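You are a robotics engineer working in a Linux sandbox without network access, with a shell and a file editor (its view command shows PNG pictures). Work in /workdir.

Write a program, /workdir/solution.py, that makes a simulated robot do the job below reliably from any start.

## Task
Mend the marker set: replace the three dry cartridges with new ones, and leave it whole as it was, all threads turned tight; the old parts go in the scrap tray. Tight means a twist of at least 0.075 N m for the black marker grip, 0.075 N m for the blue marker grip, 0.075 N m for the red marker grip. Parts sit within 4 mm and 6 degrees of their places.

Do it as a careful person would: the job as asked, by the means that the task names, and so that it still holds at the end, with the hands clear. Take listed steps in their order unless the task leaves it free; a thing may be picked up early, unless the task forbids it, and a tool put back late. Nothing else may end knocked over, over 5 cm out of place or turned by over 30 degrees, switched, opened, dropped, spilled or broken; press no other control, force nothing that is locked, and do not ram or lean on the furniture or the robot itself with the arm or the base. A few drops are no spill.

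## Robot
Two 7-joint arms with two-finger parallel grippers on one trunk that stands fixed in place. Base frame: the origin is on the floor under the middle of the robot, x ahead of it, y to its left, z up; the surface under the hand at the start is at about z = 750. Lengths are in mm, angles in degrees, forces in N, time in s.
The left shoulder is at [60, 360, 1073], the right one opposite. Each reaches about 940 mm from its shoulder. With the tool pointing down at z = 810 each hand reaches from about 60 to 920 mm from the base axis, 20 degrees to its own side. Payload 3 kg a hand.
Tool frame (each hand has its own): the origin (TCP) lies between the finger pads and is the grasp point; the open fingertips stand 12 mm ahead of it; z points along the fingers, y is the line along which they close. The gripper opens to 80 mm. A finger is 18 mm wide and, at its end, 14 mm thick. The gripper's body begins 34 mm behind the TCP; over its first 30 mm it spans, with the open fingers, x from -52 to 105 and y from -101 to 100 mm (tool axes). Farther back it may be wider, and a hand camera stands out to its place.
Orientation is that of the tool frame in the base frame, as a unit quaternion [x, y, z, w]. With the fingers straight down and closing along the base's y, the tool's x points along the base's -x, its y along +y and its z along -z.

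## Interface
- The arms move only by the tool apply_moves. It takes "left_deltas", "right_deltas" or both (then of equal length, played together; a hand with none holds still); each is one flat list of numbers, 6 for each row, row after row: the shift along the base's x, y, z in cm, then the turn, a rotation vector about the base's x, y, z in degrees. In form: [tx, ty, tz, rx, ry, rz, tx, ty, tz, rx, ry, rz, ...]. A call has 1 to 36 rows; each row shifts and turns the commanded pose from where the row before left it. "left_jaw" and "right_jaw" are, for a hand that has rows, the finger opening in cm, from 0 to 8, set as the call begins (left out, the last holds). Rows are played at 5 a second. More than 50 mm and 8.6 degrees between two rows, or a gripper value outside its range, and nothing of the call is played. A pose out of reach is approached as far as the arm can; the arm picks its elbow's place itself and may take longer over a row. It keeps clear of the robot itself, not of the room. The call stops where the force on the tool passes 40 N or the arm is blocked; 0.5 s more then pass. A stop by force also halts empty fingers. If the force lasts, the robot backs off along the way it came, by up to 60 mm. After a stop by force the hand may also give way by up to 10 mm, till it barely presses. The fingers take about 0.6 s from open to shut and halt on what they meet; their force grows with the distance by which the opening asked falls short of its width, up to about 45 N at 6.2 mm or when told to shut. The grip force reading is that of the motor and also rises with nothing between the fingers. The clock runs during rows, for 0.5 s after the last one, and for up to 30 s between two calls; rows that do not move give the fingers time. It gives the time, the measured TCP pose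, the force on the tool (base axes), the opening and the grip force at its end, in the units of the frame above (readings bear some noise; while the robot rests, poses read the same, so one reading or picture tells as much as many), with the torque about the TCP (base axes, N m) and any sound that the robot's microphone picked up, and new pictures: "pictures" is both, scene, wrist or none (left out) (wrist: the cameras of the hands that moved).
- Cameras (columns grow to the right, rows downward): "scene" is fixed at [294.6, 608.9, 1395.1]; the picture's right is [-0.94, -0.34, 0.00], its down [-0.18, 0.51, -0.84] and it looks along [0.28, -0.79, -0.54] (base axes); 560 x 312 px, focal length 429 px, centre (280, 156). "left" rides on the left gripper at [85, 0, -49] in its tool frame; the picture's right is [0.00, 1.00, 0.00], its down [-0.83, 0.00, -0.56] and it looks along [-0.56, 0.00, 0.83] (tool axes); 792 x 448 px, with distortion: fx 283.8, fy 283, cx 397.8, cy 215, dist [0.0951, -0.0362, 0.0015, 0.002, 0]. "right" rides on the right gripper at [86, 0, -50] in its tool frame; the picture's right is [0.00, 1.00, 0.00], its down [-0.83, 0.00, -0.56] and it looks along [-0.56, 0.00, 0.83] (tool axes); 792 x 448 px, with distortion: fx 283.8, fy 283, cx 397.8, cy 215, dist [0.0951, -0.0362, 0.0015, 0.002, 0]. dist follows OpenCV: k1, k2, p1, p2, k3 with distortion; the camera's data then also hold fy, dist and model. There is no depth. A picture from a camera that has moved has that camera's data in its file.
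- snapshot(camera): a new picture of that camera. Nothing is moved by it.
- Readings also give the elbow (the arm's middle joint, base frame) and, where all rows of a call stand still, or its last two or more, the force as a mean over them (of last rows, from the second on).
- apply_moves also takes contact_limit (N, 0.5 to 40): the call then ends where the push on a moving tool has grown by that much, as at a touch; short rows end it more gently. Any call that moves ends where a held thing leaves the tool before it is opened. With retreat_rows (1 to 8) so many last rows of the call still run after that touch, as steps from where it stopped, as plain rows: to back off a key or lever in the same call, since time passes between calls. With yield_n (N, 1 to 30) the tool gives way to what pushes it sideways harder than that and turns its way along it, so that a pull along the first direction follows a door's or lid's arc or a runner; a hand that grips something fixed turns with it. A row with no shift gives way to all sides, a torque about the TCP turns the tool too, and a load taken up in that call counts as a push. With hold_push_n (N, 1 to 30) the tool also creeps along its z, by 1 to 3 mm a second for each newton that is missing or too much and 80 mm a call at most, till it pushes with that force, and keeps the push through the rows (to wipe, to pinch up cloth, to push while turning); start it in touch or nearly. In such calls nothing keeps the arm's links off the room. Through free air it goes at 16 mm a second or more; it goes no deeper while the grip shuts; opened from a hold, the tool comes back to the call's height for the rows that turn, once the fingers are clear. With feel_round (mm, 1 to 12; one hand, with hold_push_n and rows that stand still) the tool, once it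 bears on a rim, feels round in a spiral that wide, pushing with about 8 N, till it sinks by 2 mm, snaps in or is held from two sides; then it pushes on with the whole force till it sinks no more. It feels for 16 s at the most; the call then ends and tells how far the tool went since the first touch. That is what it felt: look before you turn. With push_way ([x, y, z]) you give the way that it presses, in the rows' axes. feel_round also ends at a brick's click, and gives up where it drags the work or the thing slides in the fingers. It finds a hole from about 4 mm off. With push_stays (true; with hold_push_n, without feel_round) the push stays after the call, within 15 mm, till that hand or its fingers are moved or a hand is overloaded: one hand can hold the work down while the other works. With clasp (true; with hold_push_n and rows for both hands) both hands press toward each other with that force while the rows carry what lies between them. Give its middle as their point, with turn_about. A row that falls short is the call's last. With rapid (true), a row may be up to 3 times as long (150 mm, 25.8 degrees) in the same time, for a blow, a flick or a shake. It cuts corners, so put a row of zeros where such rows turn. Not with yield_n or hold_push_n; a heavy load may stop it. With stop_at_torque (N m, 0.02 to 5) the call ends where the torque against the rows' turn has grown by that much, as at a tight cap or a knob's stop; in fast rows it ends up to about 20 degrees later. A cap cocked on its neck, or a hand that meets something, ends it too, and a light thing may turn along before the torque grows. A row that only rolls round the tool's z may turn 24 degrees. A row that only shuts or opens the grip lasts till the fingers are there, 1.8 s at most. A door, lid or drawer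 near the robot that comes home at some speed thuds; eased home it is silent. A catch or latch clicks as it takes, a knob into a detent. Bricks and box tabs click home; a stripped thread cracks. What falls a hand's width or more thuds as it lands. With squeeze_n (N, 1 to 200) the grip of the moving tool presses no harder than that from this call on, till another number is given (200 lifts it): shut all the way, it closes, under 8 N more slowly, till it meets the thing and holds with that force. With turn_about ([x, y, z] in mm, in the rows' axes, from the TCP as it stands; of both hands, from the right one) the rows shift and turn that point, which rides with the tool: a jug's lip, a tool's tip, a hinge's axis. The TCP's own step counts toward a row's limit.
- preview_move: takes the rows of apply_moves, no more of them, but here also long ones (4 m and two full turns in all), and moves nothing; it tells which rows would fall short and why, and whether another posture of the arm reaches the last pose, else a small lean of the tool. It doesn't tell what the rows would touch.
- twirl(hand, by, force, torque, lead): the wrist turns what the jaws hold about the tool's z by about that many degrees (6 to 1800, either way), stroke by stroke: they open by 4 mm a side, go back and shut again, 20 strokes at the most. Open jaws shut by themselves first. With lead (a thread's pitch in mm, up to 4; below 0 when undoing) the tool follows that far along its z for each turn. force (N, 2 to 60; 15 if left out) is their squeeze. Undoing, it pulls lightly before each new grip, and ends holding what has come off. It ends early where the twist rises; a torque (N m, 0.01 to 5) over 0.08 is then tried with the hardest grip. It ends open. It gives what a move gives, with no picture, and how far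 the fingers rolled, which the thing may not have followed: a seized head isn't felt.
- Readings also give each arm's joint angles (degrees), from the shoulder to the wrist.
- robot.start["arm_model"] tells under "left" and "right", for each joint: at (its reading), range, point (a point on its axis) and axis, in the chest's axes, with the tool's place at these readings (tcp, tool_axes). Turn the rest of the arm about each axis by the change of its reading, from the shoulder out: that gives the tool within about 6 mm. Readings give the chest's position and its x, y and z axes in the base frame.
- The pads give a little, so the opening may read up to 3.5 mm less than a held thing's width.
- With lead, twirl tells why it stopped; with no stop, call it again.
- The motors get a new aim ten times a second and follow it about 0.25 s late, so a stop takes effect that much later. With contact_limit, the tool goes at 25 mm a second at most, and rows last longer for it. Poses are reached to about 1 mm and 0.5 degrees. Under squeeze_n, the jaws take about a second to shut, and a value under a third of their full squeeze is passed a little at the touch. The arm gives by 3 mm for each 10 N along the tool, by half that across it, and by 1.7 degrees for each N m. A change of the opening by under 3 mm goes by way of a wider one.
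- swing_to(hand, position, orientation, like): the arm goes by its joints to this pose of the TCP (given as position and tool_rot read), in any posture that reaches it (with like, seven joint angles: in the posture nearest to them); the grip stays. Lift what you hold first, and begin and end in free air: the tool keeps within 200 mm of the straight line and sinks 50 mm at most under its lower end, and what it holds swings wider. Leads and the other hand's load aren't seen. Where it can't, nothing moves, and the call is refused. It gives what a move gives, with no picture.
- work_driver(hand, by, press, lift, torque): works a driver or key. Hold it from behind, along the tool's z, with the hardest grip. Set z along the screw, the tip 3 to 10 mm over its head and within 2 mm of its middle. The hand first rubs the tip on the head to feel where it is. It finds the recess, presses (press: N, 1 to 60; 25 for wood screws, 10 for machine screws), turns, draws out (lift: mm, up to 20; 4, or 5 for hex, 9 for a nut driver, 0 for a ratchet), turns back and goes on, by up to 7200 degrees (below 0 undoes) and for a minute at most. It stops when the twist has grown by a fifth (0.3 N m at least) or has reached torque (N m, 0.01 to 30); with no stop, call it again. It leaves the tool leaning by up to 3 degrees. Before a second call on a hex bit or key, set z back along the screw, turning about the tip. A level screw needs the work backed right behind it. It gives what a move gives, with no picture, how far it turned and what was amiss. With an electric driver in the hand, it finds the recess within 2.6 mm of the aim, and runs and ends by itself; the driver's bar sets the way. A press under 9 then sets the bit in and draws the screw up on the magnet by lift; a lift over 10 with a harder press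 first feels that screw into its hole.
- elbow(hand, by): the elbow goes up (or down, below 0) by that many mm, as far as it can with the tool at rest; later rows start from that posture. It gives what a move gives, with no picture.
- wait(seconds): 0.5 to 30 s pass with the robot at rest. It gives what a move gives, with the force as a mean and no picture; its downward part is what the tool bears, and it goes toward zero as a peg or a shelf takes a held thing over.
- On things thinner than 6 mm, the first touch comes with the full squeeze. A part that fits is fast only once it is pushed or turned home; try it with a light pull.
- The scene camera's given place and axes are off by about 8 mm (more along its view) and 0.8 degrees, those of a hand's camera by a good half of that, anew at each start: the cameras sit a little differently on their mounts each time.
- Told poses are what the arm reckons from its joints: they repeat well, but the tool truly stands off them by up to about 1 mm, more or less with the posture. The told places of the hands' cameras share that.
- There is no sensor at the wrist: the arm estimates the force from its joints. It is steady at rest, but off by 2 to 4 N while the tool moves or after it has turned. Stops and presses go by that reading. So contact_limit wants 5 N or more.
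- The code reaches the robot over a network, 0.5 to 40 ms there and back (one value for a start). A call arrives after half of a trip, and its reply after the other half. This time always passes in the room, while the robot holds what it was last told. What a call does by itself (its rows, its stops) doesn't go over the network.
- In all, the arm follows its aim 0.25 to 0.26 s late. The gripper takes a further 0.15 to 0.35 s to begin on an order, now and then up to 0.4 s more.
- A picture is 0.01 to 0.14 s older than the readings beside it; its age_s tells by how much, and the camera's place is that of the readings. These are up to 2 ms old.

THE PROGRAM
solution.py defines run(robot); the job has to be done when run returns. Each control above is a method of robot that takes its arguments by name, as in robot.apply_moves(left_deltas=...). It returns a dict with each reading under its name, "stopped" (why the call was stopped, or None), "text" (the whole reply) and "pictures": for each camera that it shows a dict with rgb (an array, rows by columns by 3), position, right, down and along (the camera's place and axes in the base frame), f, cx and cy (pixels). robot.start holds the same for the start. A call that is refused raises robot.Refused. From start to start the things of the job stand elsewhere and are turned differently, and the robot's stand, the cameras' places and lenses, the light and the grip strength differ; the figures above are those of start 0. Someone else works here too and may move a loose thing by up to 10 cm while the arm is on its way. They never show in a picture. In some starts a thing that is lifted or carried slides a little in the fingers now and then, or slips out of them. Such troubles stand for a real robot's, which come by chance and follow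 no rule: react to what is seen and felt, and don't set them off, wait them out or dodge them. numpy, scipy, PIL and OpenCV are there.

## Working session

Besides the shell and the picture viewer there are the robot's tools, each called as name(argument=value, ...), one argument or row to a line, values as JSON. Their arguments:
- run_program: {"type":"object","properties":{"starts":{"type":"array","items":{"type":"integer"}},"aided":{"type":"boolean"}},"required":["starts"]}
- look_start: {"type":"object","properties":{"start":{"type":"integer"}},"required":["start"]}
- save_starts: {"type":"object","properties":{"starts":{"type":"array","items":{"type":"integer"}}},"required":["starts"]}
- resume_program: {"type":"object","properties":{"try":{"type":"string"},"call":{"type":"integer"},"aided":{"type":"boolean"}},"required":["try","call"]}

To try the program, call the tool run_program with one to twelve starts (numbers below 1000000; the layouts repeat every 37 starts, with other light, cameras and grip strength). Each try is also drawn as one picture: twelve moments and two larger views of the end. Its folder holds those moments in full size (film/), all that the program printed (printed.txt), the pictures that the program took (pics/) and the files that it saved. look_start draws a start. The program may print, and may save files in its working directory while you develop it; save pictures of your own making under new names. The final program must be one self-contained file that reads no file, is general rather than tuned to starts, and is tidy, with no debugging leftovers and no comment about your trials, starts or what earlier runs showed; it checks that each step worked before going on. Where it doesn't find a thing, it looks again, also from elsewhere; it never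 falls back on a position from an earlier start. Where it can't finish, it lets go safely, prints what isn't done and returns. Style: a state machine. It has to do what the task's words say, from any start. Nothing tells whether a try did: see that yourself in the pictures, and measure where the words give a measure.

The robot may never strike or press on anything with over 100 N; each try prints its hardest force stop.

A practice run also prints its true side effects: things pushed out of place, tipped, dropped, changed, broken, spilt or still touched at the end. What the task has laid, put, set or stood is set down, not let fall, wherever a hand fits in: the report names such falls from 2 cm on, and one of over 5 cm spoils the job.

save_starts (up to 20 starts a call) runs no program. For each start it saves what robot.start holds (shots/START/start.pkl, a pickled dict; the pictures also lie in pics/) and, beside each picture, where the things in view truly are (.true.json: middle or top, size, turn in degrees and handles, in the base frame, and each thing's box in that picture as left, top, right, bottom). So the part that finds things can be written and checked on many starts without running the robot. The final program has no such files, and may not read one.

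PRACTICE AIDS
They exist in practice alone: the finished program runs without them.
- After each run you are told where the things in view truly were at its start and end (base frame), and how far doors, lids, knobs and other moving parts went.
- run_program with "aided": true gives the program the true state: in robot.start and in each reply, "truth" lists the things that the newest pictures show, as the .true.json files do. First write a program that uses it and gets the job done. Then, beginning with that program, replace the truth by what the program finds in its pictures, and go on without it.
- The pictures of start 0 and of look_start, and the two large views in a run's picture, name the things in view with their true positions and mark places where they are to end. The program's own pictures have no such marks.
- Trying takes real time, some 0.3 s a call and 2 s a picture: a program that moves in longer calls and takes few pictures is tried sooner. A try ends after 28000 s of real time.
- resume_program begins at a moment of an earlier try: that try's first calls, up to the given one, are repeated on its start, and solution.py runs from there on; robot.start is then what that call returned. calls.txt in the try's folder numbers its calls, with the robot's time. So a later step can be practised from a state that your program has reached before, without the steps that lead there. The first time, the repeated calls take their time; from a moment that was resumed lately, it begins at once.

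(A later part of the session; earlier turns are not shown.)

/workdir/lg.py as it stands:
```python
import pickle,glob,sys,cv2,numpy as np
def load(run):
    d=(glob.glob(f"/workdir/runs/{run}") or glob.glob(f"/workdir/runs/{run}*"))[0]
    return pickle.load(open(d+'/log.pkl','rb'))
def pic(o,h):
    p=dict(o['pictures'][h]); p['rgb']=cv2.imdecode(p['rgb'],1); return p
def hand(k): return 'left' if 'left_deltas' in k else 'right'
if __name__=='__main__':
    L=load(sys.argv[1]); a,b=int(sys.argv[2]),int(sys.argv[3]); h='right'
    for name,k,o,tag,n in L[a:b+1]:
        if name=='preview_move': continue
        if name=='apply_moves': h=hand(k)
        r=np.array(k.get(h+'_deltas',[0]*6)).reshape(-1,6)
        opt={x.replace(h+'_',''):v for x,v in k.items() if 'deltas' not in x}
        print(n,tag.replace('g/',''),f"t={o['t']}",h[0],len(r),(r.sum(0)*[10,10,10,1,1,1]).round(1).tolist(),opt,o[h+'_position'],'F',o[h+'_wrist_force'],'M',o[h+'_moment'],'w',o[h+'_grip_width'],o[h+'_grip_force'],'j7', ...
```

run_program(
  starts=[0,6,19,3,7,12],
  aided=true,
)

```text
start 0: the program ran to its end; ended at 277 s after 205 calls; force stops 0; side effects: none; picture: runs/013_start0/film.png
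truly, at the start (base frame, mm): black marker barrel middle [579.0, 53.0, 792.0], turned -90.0 degrees; ink cartridge middle [692.0, 41.0, 802.0], turned -88.0 degrees; blue marker barrel middle [579.0, -5.0, 792.0], turned -90.0 degrees; ink cartridge middle [689.0, 127.0, 802.0], turned -88.0 degrees; red marker barrel middle [579.0, -63.0, 792.0], turned -90.0 degrees; ink cartridge middle [691.0, 84.0, 802.0], turned -88.0 degrees; black marker grip middle [579.0, 53.0, 854.0], turned -90.0 degrees; black marker cap middle [579.0, 53.0, 876.0], turned -90.0 degrees; blue marker grip middle [579.0, -5.0, 854.0], turned -90.0 degrees; blue marker cap middle [579.0, -5.0, 876.0], turned -90.0 degrees; red marker grip middle [579.0, -63.0, 854.0], turned -90.0 degrees; red marker cap middle [579.0, -63.0, 876.0], turned -90.0 degrees; scrap tray top [606.0, -204.0, 754.0], turned -68.0 degrees; scrap tray middle [606.0, -204.0, 761.0], turned -68.0 degrees; refill holder middle [575.0, -5.0, 767.0], turned -90.0 degrees; cartridge holder middle [705.0, 85.0, 765.0], turned -88.0 degrees
truly, at the end (base frame, mm): black marker barrel middle [579.0, 53.0, 792.0], turned -90.0 degrees; ink cartridge middle [692.0, 41.0, 802.0], turned -88.0 degrees; blue marker barrel middle [579.0, -5.0, 792.0], turned -85.0 degrees; ink cartridge middle [689.0, 127.0, 802.0], turned -88.0 degrees; red marker barrel middle [579.0, -63.0, 792.0], turned -90.0 degrees; ink cartridge middle [691.0, 84.0, 802.0], turned -88.0 degrees; black marker grip middle [579.0, 53.0, 854.0], turned -90.0 degrees; black marker cap middle [579.0, 53.0, 876.0], turned -90.0 degrees; blue marker grip middle [579.0, -5.0, 854.0], turned -58.0 degrees; blue marker cap middle [579.0, -5.0, 877.0],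 turned -58.0 degrees; red marker grip middle [579.0, -63.0, 854.0], turned -90.0 degrees; red marker cap middle [579.0, -63.0, 876.0], turned -90.0 degrees; scrap tray top [606.0, -204.0, 754.0], turned -68.0 degrees
SURVEY  #0 t=0
   see blue grip barrel off [0.  0.  0.1] tilt 0 yaw -90.0 z [823.0, 884.0]
  BREAKAWAY at 12 11.2 (25.0, -84.0, [575.0, -5.0, 767.0], -90.0)
  free sq 22/21.4 tq 0.1 stopped False after 36 deg  rest diff 0.00 -0.01
  #56 t=77.9 blue:survey stopped in row 5 (right hand): the torque grew by the amount asked; the commanded pose is now the measured one  p=[579.0, -5.0, 862.3] w=21.1
  free sq 22/22.1 tq 0.1 stopped True after 10 deg  rest diff 0.03 0.00
  free sq 22/21.8 tq 0.15 stopped False after 36 deg  rest diff 0.03 0.01
  free sq 22/21.6 tq 0.15 stopped False after 36 deg  rest diff 0.01 0.05
  tightened (0.0, -96.0, [575.0, -5.0, 767.0], -90.0)
  #97 t=130.4 blue:survey stopped in row 4 (right hand): the held thing left the tool; the commanded pose is now the measured one  p=[578.7, -4.9, 862.1] w=21.4
  BREAKAWAY at 12 11.4 (26.0, -84.0, [575.0, -5.0, 767.0], -90.0)
  tightened (0.0, -96.0, [575.0, -5.0, 767.0], -90.0)
  #128 t=172.2 blue:survey stopped in row 2 (right hand): the torque grew by the amount asked; the commanded pose is now the measured one  p=[578.9, -5.4, 862.8] w=21.1
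  tight sq 24/21.9 tq 0.1 stopped True after 1 deg  rest diff 0.06 0.01
  #140 t=184.3 blue:survey stopped in row 3 (right hand): the torque grew by the amount asked; the commanded pose is now the measured one  p=[578.9, -5.8, 862.8] w=21.1
  tight sq 24/21.9 tq 0.15 stopped True after 2 deg  rest diff -0.01 0.02
  #152 t=196.0 blue:survey stopped in row 3 (right hand): the torque grew by the amount asked; the commanded pose is now the measured one  p=[579.2, -6.0, 862.9] w=21.1
  tight sq 24/21.8 tq 0.15 stopped True after 2 deg  rest diff -0.01 0.03
  #164 t=208.4 blue:survey stopped in row 3 (right hand): the torque grew by the amount asked; the commanded pose is now the measured one  p=[579.2, -6.1, 862.9] w=21.1
  tight sq 24/22.1 tq 0.2 stopped True after 4 deg  rest diff 0.01 0.02
  after tests (0.0, -94.0, [575.0, -5.0, 767.0], -90.0)
  #174 t=232.4 blue:survey the twist at the wrist rose to the torque asked for ['fingers rolled: 39.0', 'strokes: 2'] p=[578.7, -6.1, 862.8] w=34.3
  twirl 15.099999999999994 the twist at the wrist rose to the torque asked for 39.0 2 (0.0, -93.0, [575.0, -5.0, 767.0], -90.0)
  BREAKAWAY at 12 10.8 (27.0, -85.0, [575.0, -5.0, 767.0], -90.0)
calls 205 robot time 277.2 real 297 cpu 2

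start 6: the program ran to its end; ended at 250 s after 190 calls; force stops 0; side effects: none; picture: runs/013_start6/film.png
truly, at the start (base frame, mm): black marker barrel middle [729.0, -47.0, 792.0], turned -90.0 degrees; ink cartridge middle [805.0, -40.0, 802.0], turned -107.0 degrees; blue marker barrel middle [729.0, -105.0, 792.0], turned -90.0 degrees; ink cartridge middle [830.0, 42.0, 802.0], turned -107.0 degrees; red marker barrel middle [729.0, -163.0, 792.0], turned -90.0 degrees; ink cartridge middle [818.0, 1.0, 802.0], turned -107.0 degrees; black marker grip middle [729.0, -47.0, 854.0], turned -90.0 degrees; black marker cap middle [729.0, -47.0, 876.0], turned -90.0 degrees; blue marker grip middle [729.0, -105.0, 854.0], turned -90.0 degrees; blue marker cap middle [729.0, -105.0, 876.0], turned -90.0 degrees; red marker grip middle [729.0, -163.0, 854.0], turned -90.0 degrees; red marker cap middle [729.0, -163.0, 876.0], turned -90.0 degrees; scrap tray top [845.0, -238.0, 754.0], turned -96.0 degrees; refill holder middle [725.0, -105.0, 767.0], turned -90.0 degrees; scrap tray middle [845.0, -238.0, 761.0], turned -96.0 degrees
truly, at the end (base frame, mm): black marker barrel middle [729.0, -47.0, 792.0], turned -90.0 degrees; ink cartridge middle [805.0, -40.0, 802.0], turned -107.0 degrees; blue marker barrel middle [729.0, -105.0, 792.0], turned -85.0 degrees; ink cartridge middle [830.0, 42.0, 802.0], turned -107.0 degrees; red marker barrel middle [729.0, -163.0, 792.0], turned -90.0 degrees; ink cartridge middle [818.0, 1.0, 802.0], turned -107.0 degrees; black marker grip middle [729.0, -47.0, 854.0], turned -90.0 degrees; black marker cap middle [729.0, -47.0, 876.0], turned -90.0 degrees; blue marker grip middle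 [729.0, -105.0, 854.0], turned -72.0 degrees; blue marker cap middle [729.0, -105.0, 877.0], turned -72.0 degrees; red marker grip middle [729.0, -163.0, 854.0], turned -90.0 degrees; red marker cap middle [729.0, -163.0, 876.0], turned -90.0 degrees; scrap tray top [845.0, -238.0, 754.0], turned -96.0 degrees
SURVEY  #0 t=0
   see blue grip barrel off [0.  0.  0.1] tilt 0 yaw -90.0 z [823.0, 884.0]
  BREAKAWAY at 9 8.9 (12.0, -84.0, [725.0, -105.0, 767.0], -90.0)
  free sq 22/18.7 tq 0.1 stopped False after 36 deg  rest diff -0.02 0.02
  free sq 22/19.2 tq 0.1 stopped False after 36 deg  rest diff 0.00 -0.02
  #63 t=87.2 blue:survey stopped in row 9 (right hand): the torque grew by the amount asked; the commanded pose is now the measured one  p=[728.7, -105.2, 861.8] w=21.1
  free sq 22/18.8 tq 0.15 stopped True after 24 deg  rest diff 0.00 0.01
  #75 t=99.8 blue:survey stopped in row 3 (right hand): the torque grew by the amount asked; the commanded pose is now the measured one  p=[728.5, -104.9, 861.6] w=21.3
  free sq 22/22.9 tq 0.15 stopped True after 6 deg  rest diff 0.12 0.07
  tightened (0.0, -96.0, [725.0, -105.0, 767.0], -90.0)
  BREAKAWAY at 9 9.3 (12.0, -84.0, [725.0, -105.0, 767.0], -90.0)
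  tightened (0.0, -97.0, [725.0, -105.0, 767.0], -90.0)
  #118 t=155.8 blue:survey stopped in row 2 (right hand): the torque grew by the amount asked; the commanded pose is now the measured one  p=[728.7, -105.1, 861.2] w=21.6
  tight sq 24/20.9 tq 0.1 stopped True after 1 deg  rest diff -0.00 0.00
  #130 t=169.1 blue:survey stopped in row 7 (right hand): the torque grew by the amount asked; the commanded pose is now the measured one  p=[728.8, -105.2, 861.4] w=21.1
  tight sq 24/20.9 tq 0.15 stopped True after 15 deg  rest diff -0.03 -0.04
  #142 t=181.4 blue:survey stopped in row 3 (right hand): the torque grew by the amount asked; the commanded pose is now the measured one  p=[728.9, -105.4, 861.3] w=21.6
  tight sq 24/21.5 tq 0.15 stopped True after 3 deg  rest diff -0.02 -0.00
  #154 t=193.7 blue:survey stopped in row 3 (right hand): the torque grew by the amount asked; the commanded pose is now the measured one  p=[728.9, -105.5, 861.3] w=21.6
  tight sq 24/20.2 tq 0.2 stopped True after 3 deg  rest diff -0.01 -0.01
  after tests (0.0, -94.0, [725.0, -105.0, 767.0], -90.0)
  #164 t=214.5 blue:survey the twist at the wrist rose to the torque asked for ['fingers rolled: 2.0', 'strokes: 2'] p=[729.0, -105.4, 861.8] w=33.7
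  twirl 11.900000000000006 the twist at the wrist rose to the torque asked for 2.0 2 (0.0, -92.0, [725.0, -105.0, 767.0], -90.0)
  BREAKAWAY at 9 9.6 (12.0, -84.0, [725.0, -105.0, 767.0], -90.0)
calls 190 robot time 250.1 real 293 cpu 2

start 19: the program ran to its end; ended at 271 s after 215 calls; force stops 0; side effects: none; picture: runs/013_start19/film.png
truly, at the start (base frame, mm): black marker barrel middle [729.0, 153.0, 792.0], turned -90.0 degrees; ink cartridge middle [843.0, 147.0, 802.0], turned -77.0 degrees; blue marker barrel middle [729.0, 95.0, 792.0], turned -90.0 degrees; ink cartridge middle [824.0, 231.0, 802.0], turned -77.0 degrees; red marker barrel middle [729.0, 37.0, 792.0], turned -90.0 degrees; ink cartridge middle [834.0, 189.0, 802.0], turned -77.0 degrees; black marker grip middle [729.0, 153.0, 854.0], turned -90.0 degrees; black marker cap middle [729.0, 153.0, 876.0], turned -90.0 degrees; blue marker grip middle [729.0, 95.0, 854.0], turned -90.0 degrees; blue marker cap middle [729.0, 95.0, 876.0], turned -90.0 degrees; red marker grip middle [729.0, 37.0, 854.0], turned -90.0 degrees; red marker cap middle [729.0, 37.0, 876.0], turned -90.0 degrees; scrap tray top [838.0, -47.0, 754.0], turned -83.0 degrees; refill holder middle [725.0, 95.0, 767.0], turned -90.0 degrees; scrap tray middle [838.0, -47.0, 761.0], turned -83.0 degrees; cartridge holder middle [847.0, 192.0, 765.0], turned -77.0 degrees
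truly, at the end (base frame, mm): black marker barrel middle [729.0, 153.0, 792.0], turned -90.0 degrees; ink cartridge middle [843.0, 147.0, 802.0], turned -77.0 degrees; blue marker barrel middle [729.0, 95.0, 792.0], turned -85.0 degrees; ink cartridge middle [824.0, 231.0, 802.0], turned -77.0 degrees; red marker barrel middle [729.0, 37.0, 792.0], turned -90.0 degrees; ink cartridge middle [834.0, 189.0, 802.0], turned -77.0 degrees; black marker grip middle [729.0, 153.0, 854.0], turned -90.0 degrees; black marker cap middle [729.0, 153.0, 876.0], turned -90.0 degrees; blue marker grip middle [729.0, 95.0, 854.0], turned -54.0 degrees; blue marker cap middle [729.0, 95.0, 877.0], turned -54.0 degrees; red marker grip middle [729.0, 37.0, 854.0], turned -90.0 degrees; red marker cap middle [729.0, 37.0, 876.0], turned -90.0 degrees; scrap tray top [838.0, -47.0, 754.0], turned -83.0 degrees
SURVEY  #0 t=0
   see blue grip barrel off [0.  0.  0.1] tilt 0 yaw -90.0 z [823.0, 884.0]
  BREAKAWAY at 15 15.2 (31.0, -85.0, [725.0, 95.0, 767.0], -90.0)
  free sq 22/20.2 tq 0.1 stopped False after 36 deg  rest diff 0.12 0.13
  free sq 22/20.3 tq 0.1 stopped False after 36 deg  rest diff 0.05 0.01
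  free sq 22/21.1 tq 0.15 stopped False after 36 deg  rest diff -0.00 0.02
  #85 t=109.2 blue:survey stopped in row 3 (left hand): the torque grew by the amount asked; the commanded pose is now the measured one  p=[729.6, 94.7, 862.1] w=21.4
  free sq 22/20.0 tq 0.15 stopped True after 6 deg  rest diff 0.07 0.11
  tightened (0.0, -95.0, [725.0, 95.0, 767.0], -90.0)
  BREAKAWAY at 12 12.5 (30.0, -85.0, [725.0, 95.0, 767.0], -90.0)
  tightened (0.0, -96.0, [725.0, 95.0, 767.0], -90.0)
  #133 t=168.5 blue:survey stopped in row 2 (left hand): the torque grew by the amount asked; the commanded pose is now the measured one  p=[729.3, 94.9, 862.6] w=21.0
  tight sq 24/25.8 tq 0.1 stopped True after 1 deg  rest diff -0.02 0.08
  #145 t=180.1 blue:survey stopped in row 3 (left hand): the torque grew by the amount asked; the commanded pose is now the measured one  p=[729.2, 94.8, 862.5] w=21.0
  tight sq 24/25.9 tq 0.15 stopped True after 3 deg  rest diff -0.04 -0.06
  #157 t=191.9 blue:survey stopped in row 4 (left hand): the torque grew by the amount asked; the commanded pose is now the measured one  p=[729.0, 94.6, 862.3] w=21.1
  tight sq 24/25.5 tq 0.15 stopped True after 6 deg  rest diff -0.08 -0.04
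  #169 t=203.3 blue:survey stopped in row 3 (left hand): the torque grew by the amount asked; the commanded pose is now the measured one  p=[729.0, 94.9, 862.2] w=21.0
  tight sq 24/26.4 tq 0.2 stopped True after 2 deg  rest diff -0.03 -0.01
  after tests (0.0, -94.0, [725.0, 95.0, 767.0], -90.0)
  #179 t=224.6 blue:survey the twist at the wrist rose to the torque asked for ['fingers rolled: 12.0', 'strokes: 2'] p=[380.1, -420.1, 1099.9] w=79.9
  twirl 12.599999999999994 the twist at the wrist rose to the torque asked for 12.0 2 (0.0, -94.0, [725.0, 95.0, 767.0], -90.0)
  BREAKAWAY at 15 15.5 (31.0, -85.0, [725.0, 95.0, 767.0], -90.0)
calls 215 robot time 270.6 real 322 cpu 2

start 3: the program ran to its end; ended at 222 s after 170 calls; force stops 0; side effects: none; picture: runs/013_start3/film.png
truly, at the start (base frame, mm): black marker barrel middle [679.0, 3.0, 792.0], turned -90.0 degrees; ink cartridge middle [789.0, -9.0, 802.0], turned -97.0 degrees; blue marker barrel middle [679.0, -55.0, 792.0], turned -90.0 degrees; ink cartridge middle [800.0, 77.0, 802.0], turned -97.0 degrees; red marker barrel middle [679.0, -113.0, 792.0], turned -90.0 degrees; ink cartridge middle [795.0, 34.0, 802.0], turned -97.0 degrees; black marker grip middle [679.0, 3.0, 854.0], turned -90.0 degrees; black marker cap middle [679.0, 3.0, 876.0], turned -90.0 degrees; blue marker grip middle [679.0, -55.0, 854.0], turned -90.0 degrees; blue marker cap middle [679.0, -55.0, 876.0], turned -90.0 degrees; red marker grip middle [679.0, -113.0, 854.0], turned -90.0 degrees; red marker cap middle [679.0, -113.0, 876.0], turned -90.0 degrees; scrap tray top [685.0, -248.0, 754.0], turned -92.0 degrees; scrap tray middle [685.0, -248.0, 761.0], turned -92.0 degrees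; refill holder middle [675.0, -55.0, 767.0], turned -90.0 degrees
truly, at the end (base frame, mm): black marker barrel middle [679.0, 3.0, 792.0], turned -90.0 degrees; ink cartridge middle [789.0, -9.0, 802.0], turned -97.0 degrees; blue marker barrel middle [679.0, -55.0, 792.0], turned -84.0 degrees; ink cartridge middle [800.0, 77.0, 802.0], turned -97.0 degrees; red marker barrel middle [679.0, -113.0, 792.0], turned -90.0 degrees; ink cartridge middle [795.0, 34.0, 802.0], turned -97.0 degrees; black marker grip middle [679.0, 3.0, 854.0], turned -90.0 degrees; black marker cap middle [679.0, 3.0, 876.0], turned -90.0 degrees; blue marker grip middle [679.0, -55.0, 854.0], turned -66.0 degrees; blue marker cap middle [679.0, -55.0, 877.0], turned -66.0 degrees; red marker grip middle [679.0, -113.0, 854.0], turned -90.0 degrees; red marker cap middle [679.0, -113.0, 876.0], turned -90.0 degrees; scrap tray top [685.0, -248.0, 754.0], turned -92.0 degrees
he torque grew by the amount asked; the commanded pose is now the measured one  p=[678.7, -55.3, 862.4] w=21.1
  free sq 22/22.2 tq 0.1 stopped True after 14 deg  rest diff 0.00 0.01
  #41 t=56.3 blue:survey stopped in row 12 (right hand): the torque grew by the amount asked; the commanded pose is now the measured one  p=[678.9, -55.3, 862.5] w=21.4
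  free sq 22/22.5 tq 0.1 stopped True after 34 deg  rest diff 0.07 0.07
  #53 t=70.4 blue:survey stopped in row 10 (right hand): the torque grew by the amount asked; the commanded pose is now the measured one  p=[678.8, -55.7, 863.0] w=21.4
  free sq 22/21.9 tq 0.15 stopped True after 25 deg  rest diff -0.09 0.00
  #65 t=84.7 blue:survey stopped in row 10 (right hand): the torque grew by the amount asked; the commanded pose is now the measured one  p=[678.7, -55.5, 863.1] w=21.4
  free sq 22/21.2 tq 0.15 stopped True after 24 deg  rest diff -0.06 -0.04
  tightened (0.0, -96.0, [675.0, -55.0, 767.0], -90.0)
  BREAKAWAY at 3 4.5 (5.0, -84.0, [675.0, -55.0, 767.0], -90.0)
  tightened (0.0, -96.0, [675.0, -55.0, 767.0], -90.0)
  #93 t=121.8 blue:survey stopped in row 2 (right hand): the torque grew by the amount asked; the commanded pose is now the measured one  p=[679.0, -55.8, 863.5] w=21.4
  tight sq 24/22.0 tq 0.1 stopped True after 1 deg  rest diff 0.02 0.05
  #105 t=133.7 blue:survey stopped in row 2 (right hand): the torque grew by the amount asked; the commanded pose is now the measured one  p=[679.0, -55.8, 863.4] w=21.4
  tight sq 24/21.8 tq 0.15 stopped True after 2 deg  rest diff -0.10 -0.05
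  #117 t=146.1 blue:survey stopped in row 2 (right hand): the torque grew by the amount asked; the commanded pose is now the measured one  p=[679.0, -55.7, 863.5] w=21.4
  tight sq 24/21.4 tq 0.15 stopped True after 1 deg  rest diff 0.16 0.09
  #129 t=158.2 blue:survey stopped in row 2 (right hand): the torque grew by the amount asked; the commanded pose is now the measured one  p=[679.0, -55.7, 863.5] w=21.4
  tight sq 24/21.5 tq 0.2 stopped True after 1 deg  rest diff -0.08 -0.02
  after tests (0.0, -95.0, [675.0, -55.0, 767.0], -90.0)
  #139 t=180.4 blue:survey the twist at the wrist rose to the torque asked for ['fingers rolled: 2.0', 'strokes: 2'] p=[678.9, -55.5, 863.1] w=33.7
  twirl 12.900000000000006 the twist at the wrist rose to the torque asked for 2.0 2 (0.0, -94.0, [675.0, -55.0, 767.0], -90.0)
  BREAKAWAY at 12 11.2 (18.0, -84.0, [675.0, -55.0, 767.0], -90.0)
calls 170 robot time 222.1 real 251 cpu 2

start 7: the program ran to its end; ended at 299 s after 220 calls; force stops 0; side effects: none; picture: runs/013_start7/film.png
truly, at the start (base frame, mm): black marker barrel middle [629.0, 103.0, 792.0], turned -90.0 degrees; ink cartridge middle [728.0, 88.0, 802.0], turned -85.0 degrees; blue marker barrel middle [629.0, 45.0, 792.0], turned -90.0 degrees; ink cartridge middle [721.0, 174.0, 802.0], turned -85.0 degrees; red marker barrel middle [629.0, -13.0, 792.0], turned -90.0 degrees; ink cartridge middle [725.0, 131.0, 802.0], turned -85.0 degrees; black marker grip middle [629.0, 103.0, 854.0], turned -90.0 degrees; black marker cap middle [629.0, 103.0, 876.0], turned -90.0 degrees; blue marker grip middle [629.0, 45.0, 854.0], turned -90.0 degrees; blue marker cap middle [629.0, 45.0, 876.0], turned -90.0 degrees; red marker grip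 middle [629.0, -13.0, 854.0], turned -90.0 degrees; red marker cap middle [629.0, -13.0, 876.0], turned -90.0 degrees; scrap tray top [732.0, -37.0, 754.0], turned -90.0 degrees; refill holder middle [625.0, 45.0, 767.0], turned -90.0 degrees
truly, at the end (base frame, mm): black marker barrel middle [629.0, 103.0, 792.0], turned -90.0 degrees; ink cartridge middle [728.0, 88.0, 802.0], turned -85.0 degrees; blue marker barrel middle [629.0, 45.0, 792.0], turned -85.0 degrees; ink cartridge middle [721.0, 174.0, 802.0], turned -85.0 degrees; red marker barrel middle [629.0, -13.0, 792.0], turned -90.0 degrees; ink cartridge middle [725.0, 131.0, 802.0], turned -85.0 degrees; black marker grip middle [629.0, 103.0, 854.0], turned -90.0 degrees; black marker cap middle [629.0, 103.0, 876.0], turned -90.0 degrees; blue marker grip middle [629.0, 45.0, 854.0], turned -62.0 degrees; blue marker cap middle [629.0, 45.0, 877.0], turned -62.0 degrees; red marker grip middle [629.0, -13.0, 854.0], turned -90.0 degrees; red marker cap middle [629.0, -13.0, 876.0], turned -90.0 degrees; scrap tray top [732.0, -37.0, 754.0], turned -90.0 degrees
SURVEY  #0 t=0
   see blue grip barrel off [0.  0.  0.1] tilt 0 yaw -90.0 z [823.0, 884.0]
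  BREAKAWAY at 15 13.5 (23.0, -84.0, [625.0, 45.0, 767.0], -90.0)
  free sq 22/19.5 tq 0.1 stopped False after 36 deg  rest diff 0.07 0.08
  free sq 22/19.9 tq 0.1 stopped False after 36 deg  rest diff 0.06 0.06
  free sq 22/19.2 tq 0.15 stopped False after 36 deg  rest diff 0.12 0.08
  free sq 22/19.5 tq 0.15 stopped False after 36 deg  rest diff 0.10 0.05
  tightened (0.0, -96.0, [625.0, 45.0, 767.0], -90.0)
  BREAKAWAY at 15 12.9 (23.0, -84.0, [625.0, 45.0, 767.0], -90.0)
  tightened (0.0, -96.0, [625.0, 45.0, 767.0], -90.0)
  tight sq 24/19.6 tq 0.1 stopped False after 36 deg  rest diff 0.25 0.21
  #150 t=196.2 blue:survey stopped in row 3 (left hand): the torque grew by the amount asked; the commanded pose is now the measured one  p=[628.7, 44.7, 862.1] w=21.3
  tight sq 24/22.9 tq 0.15 stopped True after 4 deg  rest diff -0.00 0.00
  tight sq 24/19.6 tq 0.15 stopped False after 36 deg  rest diff 0.12 0.12
  #174 t=226.5 blue:survey stopped in row 12 (left hand): the torque grew by the amount asked; the commanded pose is now the measured one  p=[628.4, 45.0, 862.4] w=21.3
  tight sq 24/20.5 tq 0.2 stopped True after 31 deg  rest diff 0.03 0.03
  after tests (0.0, -95.0, [625.0, 45.0, 767.0], -90.0)
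  #184 t=248.8 blue:survey the twist at the wrist rose to the torque asked for ['fingers rolled: 2.0', 'strokes: 2'] p=[379.3, -419.5, 1100.2] w=80.1
  twirl 13.100000000000023 the twist at the wrist rose to the torque asked for 2.0 2 (0.0, -93.0, [625.0, 45.0, 767.0], -90.0)
  BREAKAWAY at 15 13.6 (23.0, -85.0, [625.0, 45.0, 767.0], -90.0)
calls 220 robot time 299.3 real 334 cpu 2

start 12: the program ran to its end; ended at 270 s after 209 calls; force stops 0; side effects: none; picture: runs/013_start12/film.png
truly, at the start (base frame, mm): black marker barrel middle [729.0, 3.0, 792.0], turned -90.0 degrees; ink cartridge middle [866.0, -2.0, 802.0], turned -69.0 degrees; blue marker barrel middle [729.0, -55.0, 792.0], turned -90.0 degrees; ink cartridge middle [836.0, 78.0, 802.0], turned -69.0 degrees; red marker barrel middle [729.0, -113.0, 792.0], turned -90.0 degrees; ink cartridge middle [851.0, 38.0, 802.0], turned -69.0 degrees; black marker grip middle [729.0, 3.0, 854.0], turned -90.0 degrees; black marker cap middle [729.0, 3.0, 876.0], turned -90.0 degrees; blue marker grip middle [729.0, -55.0, 854.0], turned -90.0 degrees; blue marker cap middle [729.0, -55.0, 876.0], turned -90.0 degrees; red marker grip middle [729.0, -113.0, 854.0], turned -90.0 degrees; red marker cap middle [729.0, -113.0, 876.0], turned -90.0 degrees; scrap tray top [726.0, -230.0, 754.0], turned -91.0 degrees; scrap tray middle [726.0, -230.0, 761.0], turned -91.0 degrees; refill holder middle [725.0, -55.0, 767.0], turned -90.0 degrees
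truly, at the end (base frame, mm): black marker barrel middle [729.0, 3.0, 792.0], turned -90.0 degrees; ink cartridge middle [866.0, -2.0, 802.0], turned -69.0 degrees; blue marker barrel middle [729.0, -55.0, 792.0], turned -85.0 degrees; ink cartridge middle [836.0, 78.0, 802.0], turned -69.0 degrees; red marker barrel middle [729.0, -113.0, 792.0], turned -90.0 degrees; ink cartridge middle [851.0, 38.0, 802.0], turned -69.0 degrees; black marker grip middle [729.0, 3.0, 854.0], turned -90.0 degrees; black marker cap middle [729.0, 3.0, 876.0], turned -90.0 degrees; blue marker grip middle [729.0, -55.0, 854.0], turned -68.0 degrees; blue marker cap middle [729.0, -55.0, 877.0], turned -68.0 degrees; red marker grip middle [729.0, -113.0, 854.0], turned -90.0 degrees; red marker cap middle [729.0, -113.0, 876.0], turned -90.0 degrees; scrap tray top [726.0, -230.0, 754.0], turned -91.0 degrees
  #8 t=10.8 blue:survey/take/feel stopped in row 4 (right hand): TOUCH  p=[729.5, -54.7, 884.3] w=32.8
  #10 t=13.7 blue:survey/take/feel stopped in row 8 (right hand): TOUCH  p=[729.4, -55.0, 876.3] w=32.8
  BREAKAWAY at 12 12.0 (16.0, -84.0, [725.0, -55.0, 767.0], -90.0)
  #48 t=67.8 blue:survey stopped in row 10 (right hand): the torque grew by the amount asked; the commanded pose is now the measured one  p=[729.6, -54.9, 861.6] w=21.4
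  free sq 22/20.6 tq 0.1 stopped True after 26 deg  rest diff 0.01 -0.01
  #60 t=82.2 blue:survey stopped in row 7 (right hand): the torque grew by the amount asked; the commanded pose is now the measured one  p=[729.4, -55.0, 861.6] w=21.4
  free sq 22/20.6 tq 0.1 stopped True after 18 deg  rest diff -0.04 -0.02
  free sq 22/20.3 tq 0.15 stopped False after 36 deg  rest diff -0.01 0.01
  free sq 22/20.3 tq 0.15 stopped False after 36 deg  rest diff 0.01 0.00
  tightened (0.0, -96.0, [725.0, -55.0, 767.0], -90.0)
  BREAKAWAY at 12 12.8 (17.0, -84.0, [725.0, -55.0, 767.0], -90.0)
  tightened (0.0, -96.0, [725.0, -55.0, 767.0], -90.0)
  #132 t=172.9 blue:survey stopped in row 2 (right hand): the torque grew by the amount asked; the commanded pose is now the measured one  p=[729.5, -55.6, 862.1] w=21.4
  tight sq 24/25.8 tq 0.1 stopped True after 1 deg  rest diff -0.02 -0.02
  #144 t=184.5 blue:survey stopped in row 3 (right hand): the torque grew by the amount asked; the commanded pose is now the measured one  p=[729.4, -56.0, 861.9] w=21.4
  tight sq 24/26.6 tq 0.15 stopped True after 3 deg  rest diff -0.00 0.00
  #156 t=196.1 blue:survey stopped in row 3 (right hand): the torque grew by the amount asked; the commanded pose is now the measured one  p=[729.3, -56.1, 861.8] w=21.4
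  tight sq 24/25.8 tq 0.15 stopped True after 4 deg  rest diff 0.00 -0.01
  #168 t=207.8 blue:survey stopped in row 3 (right hand): the torque grew by the amount asked; the commanded pose is now the measured one  p=[729.3, -56.2, 861.8] w=21.4
  tight sq 24/25.9 tq 0.2 stopped True after 3 deg  rest diff 0.03 0.02
  after tests (0.0, -94.0, [725.0, -55.0, 767.0], -90.0)
  #178 t=229.2 blue:survey the twist at the wrist rose to the torque asked for ['fingers rolled: 2.0', 'strokes: 2'] p=[728.9, -56.1, 861.9] w=33.5
  twirl 12.899999999999977 the twist at the wrist rose to the torque asked for 2.0 2 (0.0, -92.0, [725.0, -55.0, 767.0], -90.0)
  BREAKAWAY at 12 13.2 (16.0, -84.0, [725.0, -55.0, 767.0], -90.0)
calls 209 robot time 270.1 real 314 cpu 2
```

```bash
cd /workdir && head -5 runs/013_start3/printed.txt && cat > sh.py <<'EOF'
"""python3 sh.py RUN pattern [RUN pattern ...]  -> v/a.png; pattern = regex on 'n tag' or comma list of call numbers"""
import sys,os,re
from lg import *
crop=os.environ.get('CROP'); Z=float(os.environ.get('Z',1)); NC=int(os.environ.get('NC',2)); G=float(os.environ.get('G',1))
T=[]
for run,pat in zip(sys.argv[1::2],sys.argv[2::2]):
    for name,k,o,tag,n in load(run):
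        if not o.get('pictures'): continue
        if (str(n) in pat.split(',')) if pat[0].isdigit() else re.search(pat,tag):
            for h in o['pictures']:
                if h=='scene' and not os.environ.get('SCENE'): continue
                im=pic(o,h)['rgb'][:,:,::-1]
                im=cv2.rotate(im,cv2.ROTATE_180) if h!='scene' else cv2.resize(im,(792,448))
                if crop:
                    x0,y0,x1,y1=map(int,crop.split(',')); im=im[y0:y1,x0:x1]
                im=cv2.resize(im,None,fx=Z,fy=Z,interpolation=cv2.INTER_CUBIC if Z>1 else cv2.INTER_AREA)
                if G!=1: im=(255*(im/255.)**G).astype(np.uint8)
                cv2.putText(im,f'{run[-7:]} {n} {h[0]} {tag[:22]}',(3,14),0,.45,(0,255,255),1); T.append(im)
print(len(T))
while len(T)%NC: T.append(T[0]*0)
cv2.imwrite('v/a.png',np.vstack([np.hstack(T[i:i+NC]) for i in range(0,len(T),NC)]))
EOF
CROP=270,0,530,330 Z=1.25 NC=6 python3 sh.py 011 'insert$' 012_start6 'insert$' 012_start19 'insert$'
```

```text
SURVEY  #0 t=0
   see blue grip barrel off [0.  0.  0.1] tilt 0 yaw -90.0 z [823.0, 884.0]
  BREAKAWAY at 5 6.1 (7.0, -84.0, [675.0, -55.0, 767.0], -90.0)
  #29 t=41.7 blue:survey stopped in row 6 (right hand): the torque grew by the amount asked; the commanded pose is now the measured one  p=[678.7, -55.3, 862.4] w=21.1
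  free sq 22/22.2 tq 0.1 stopped True after 14 deg  rest diff 0.00 0.01
18
```

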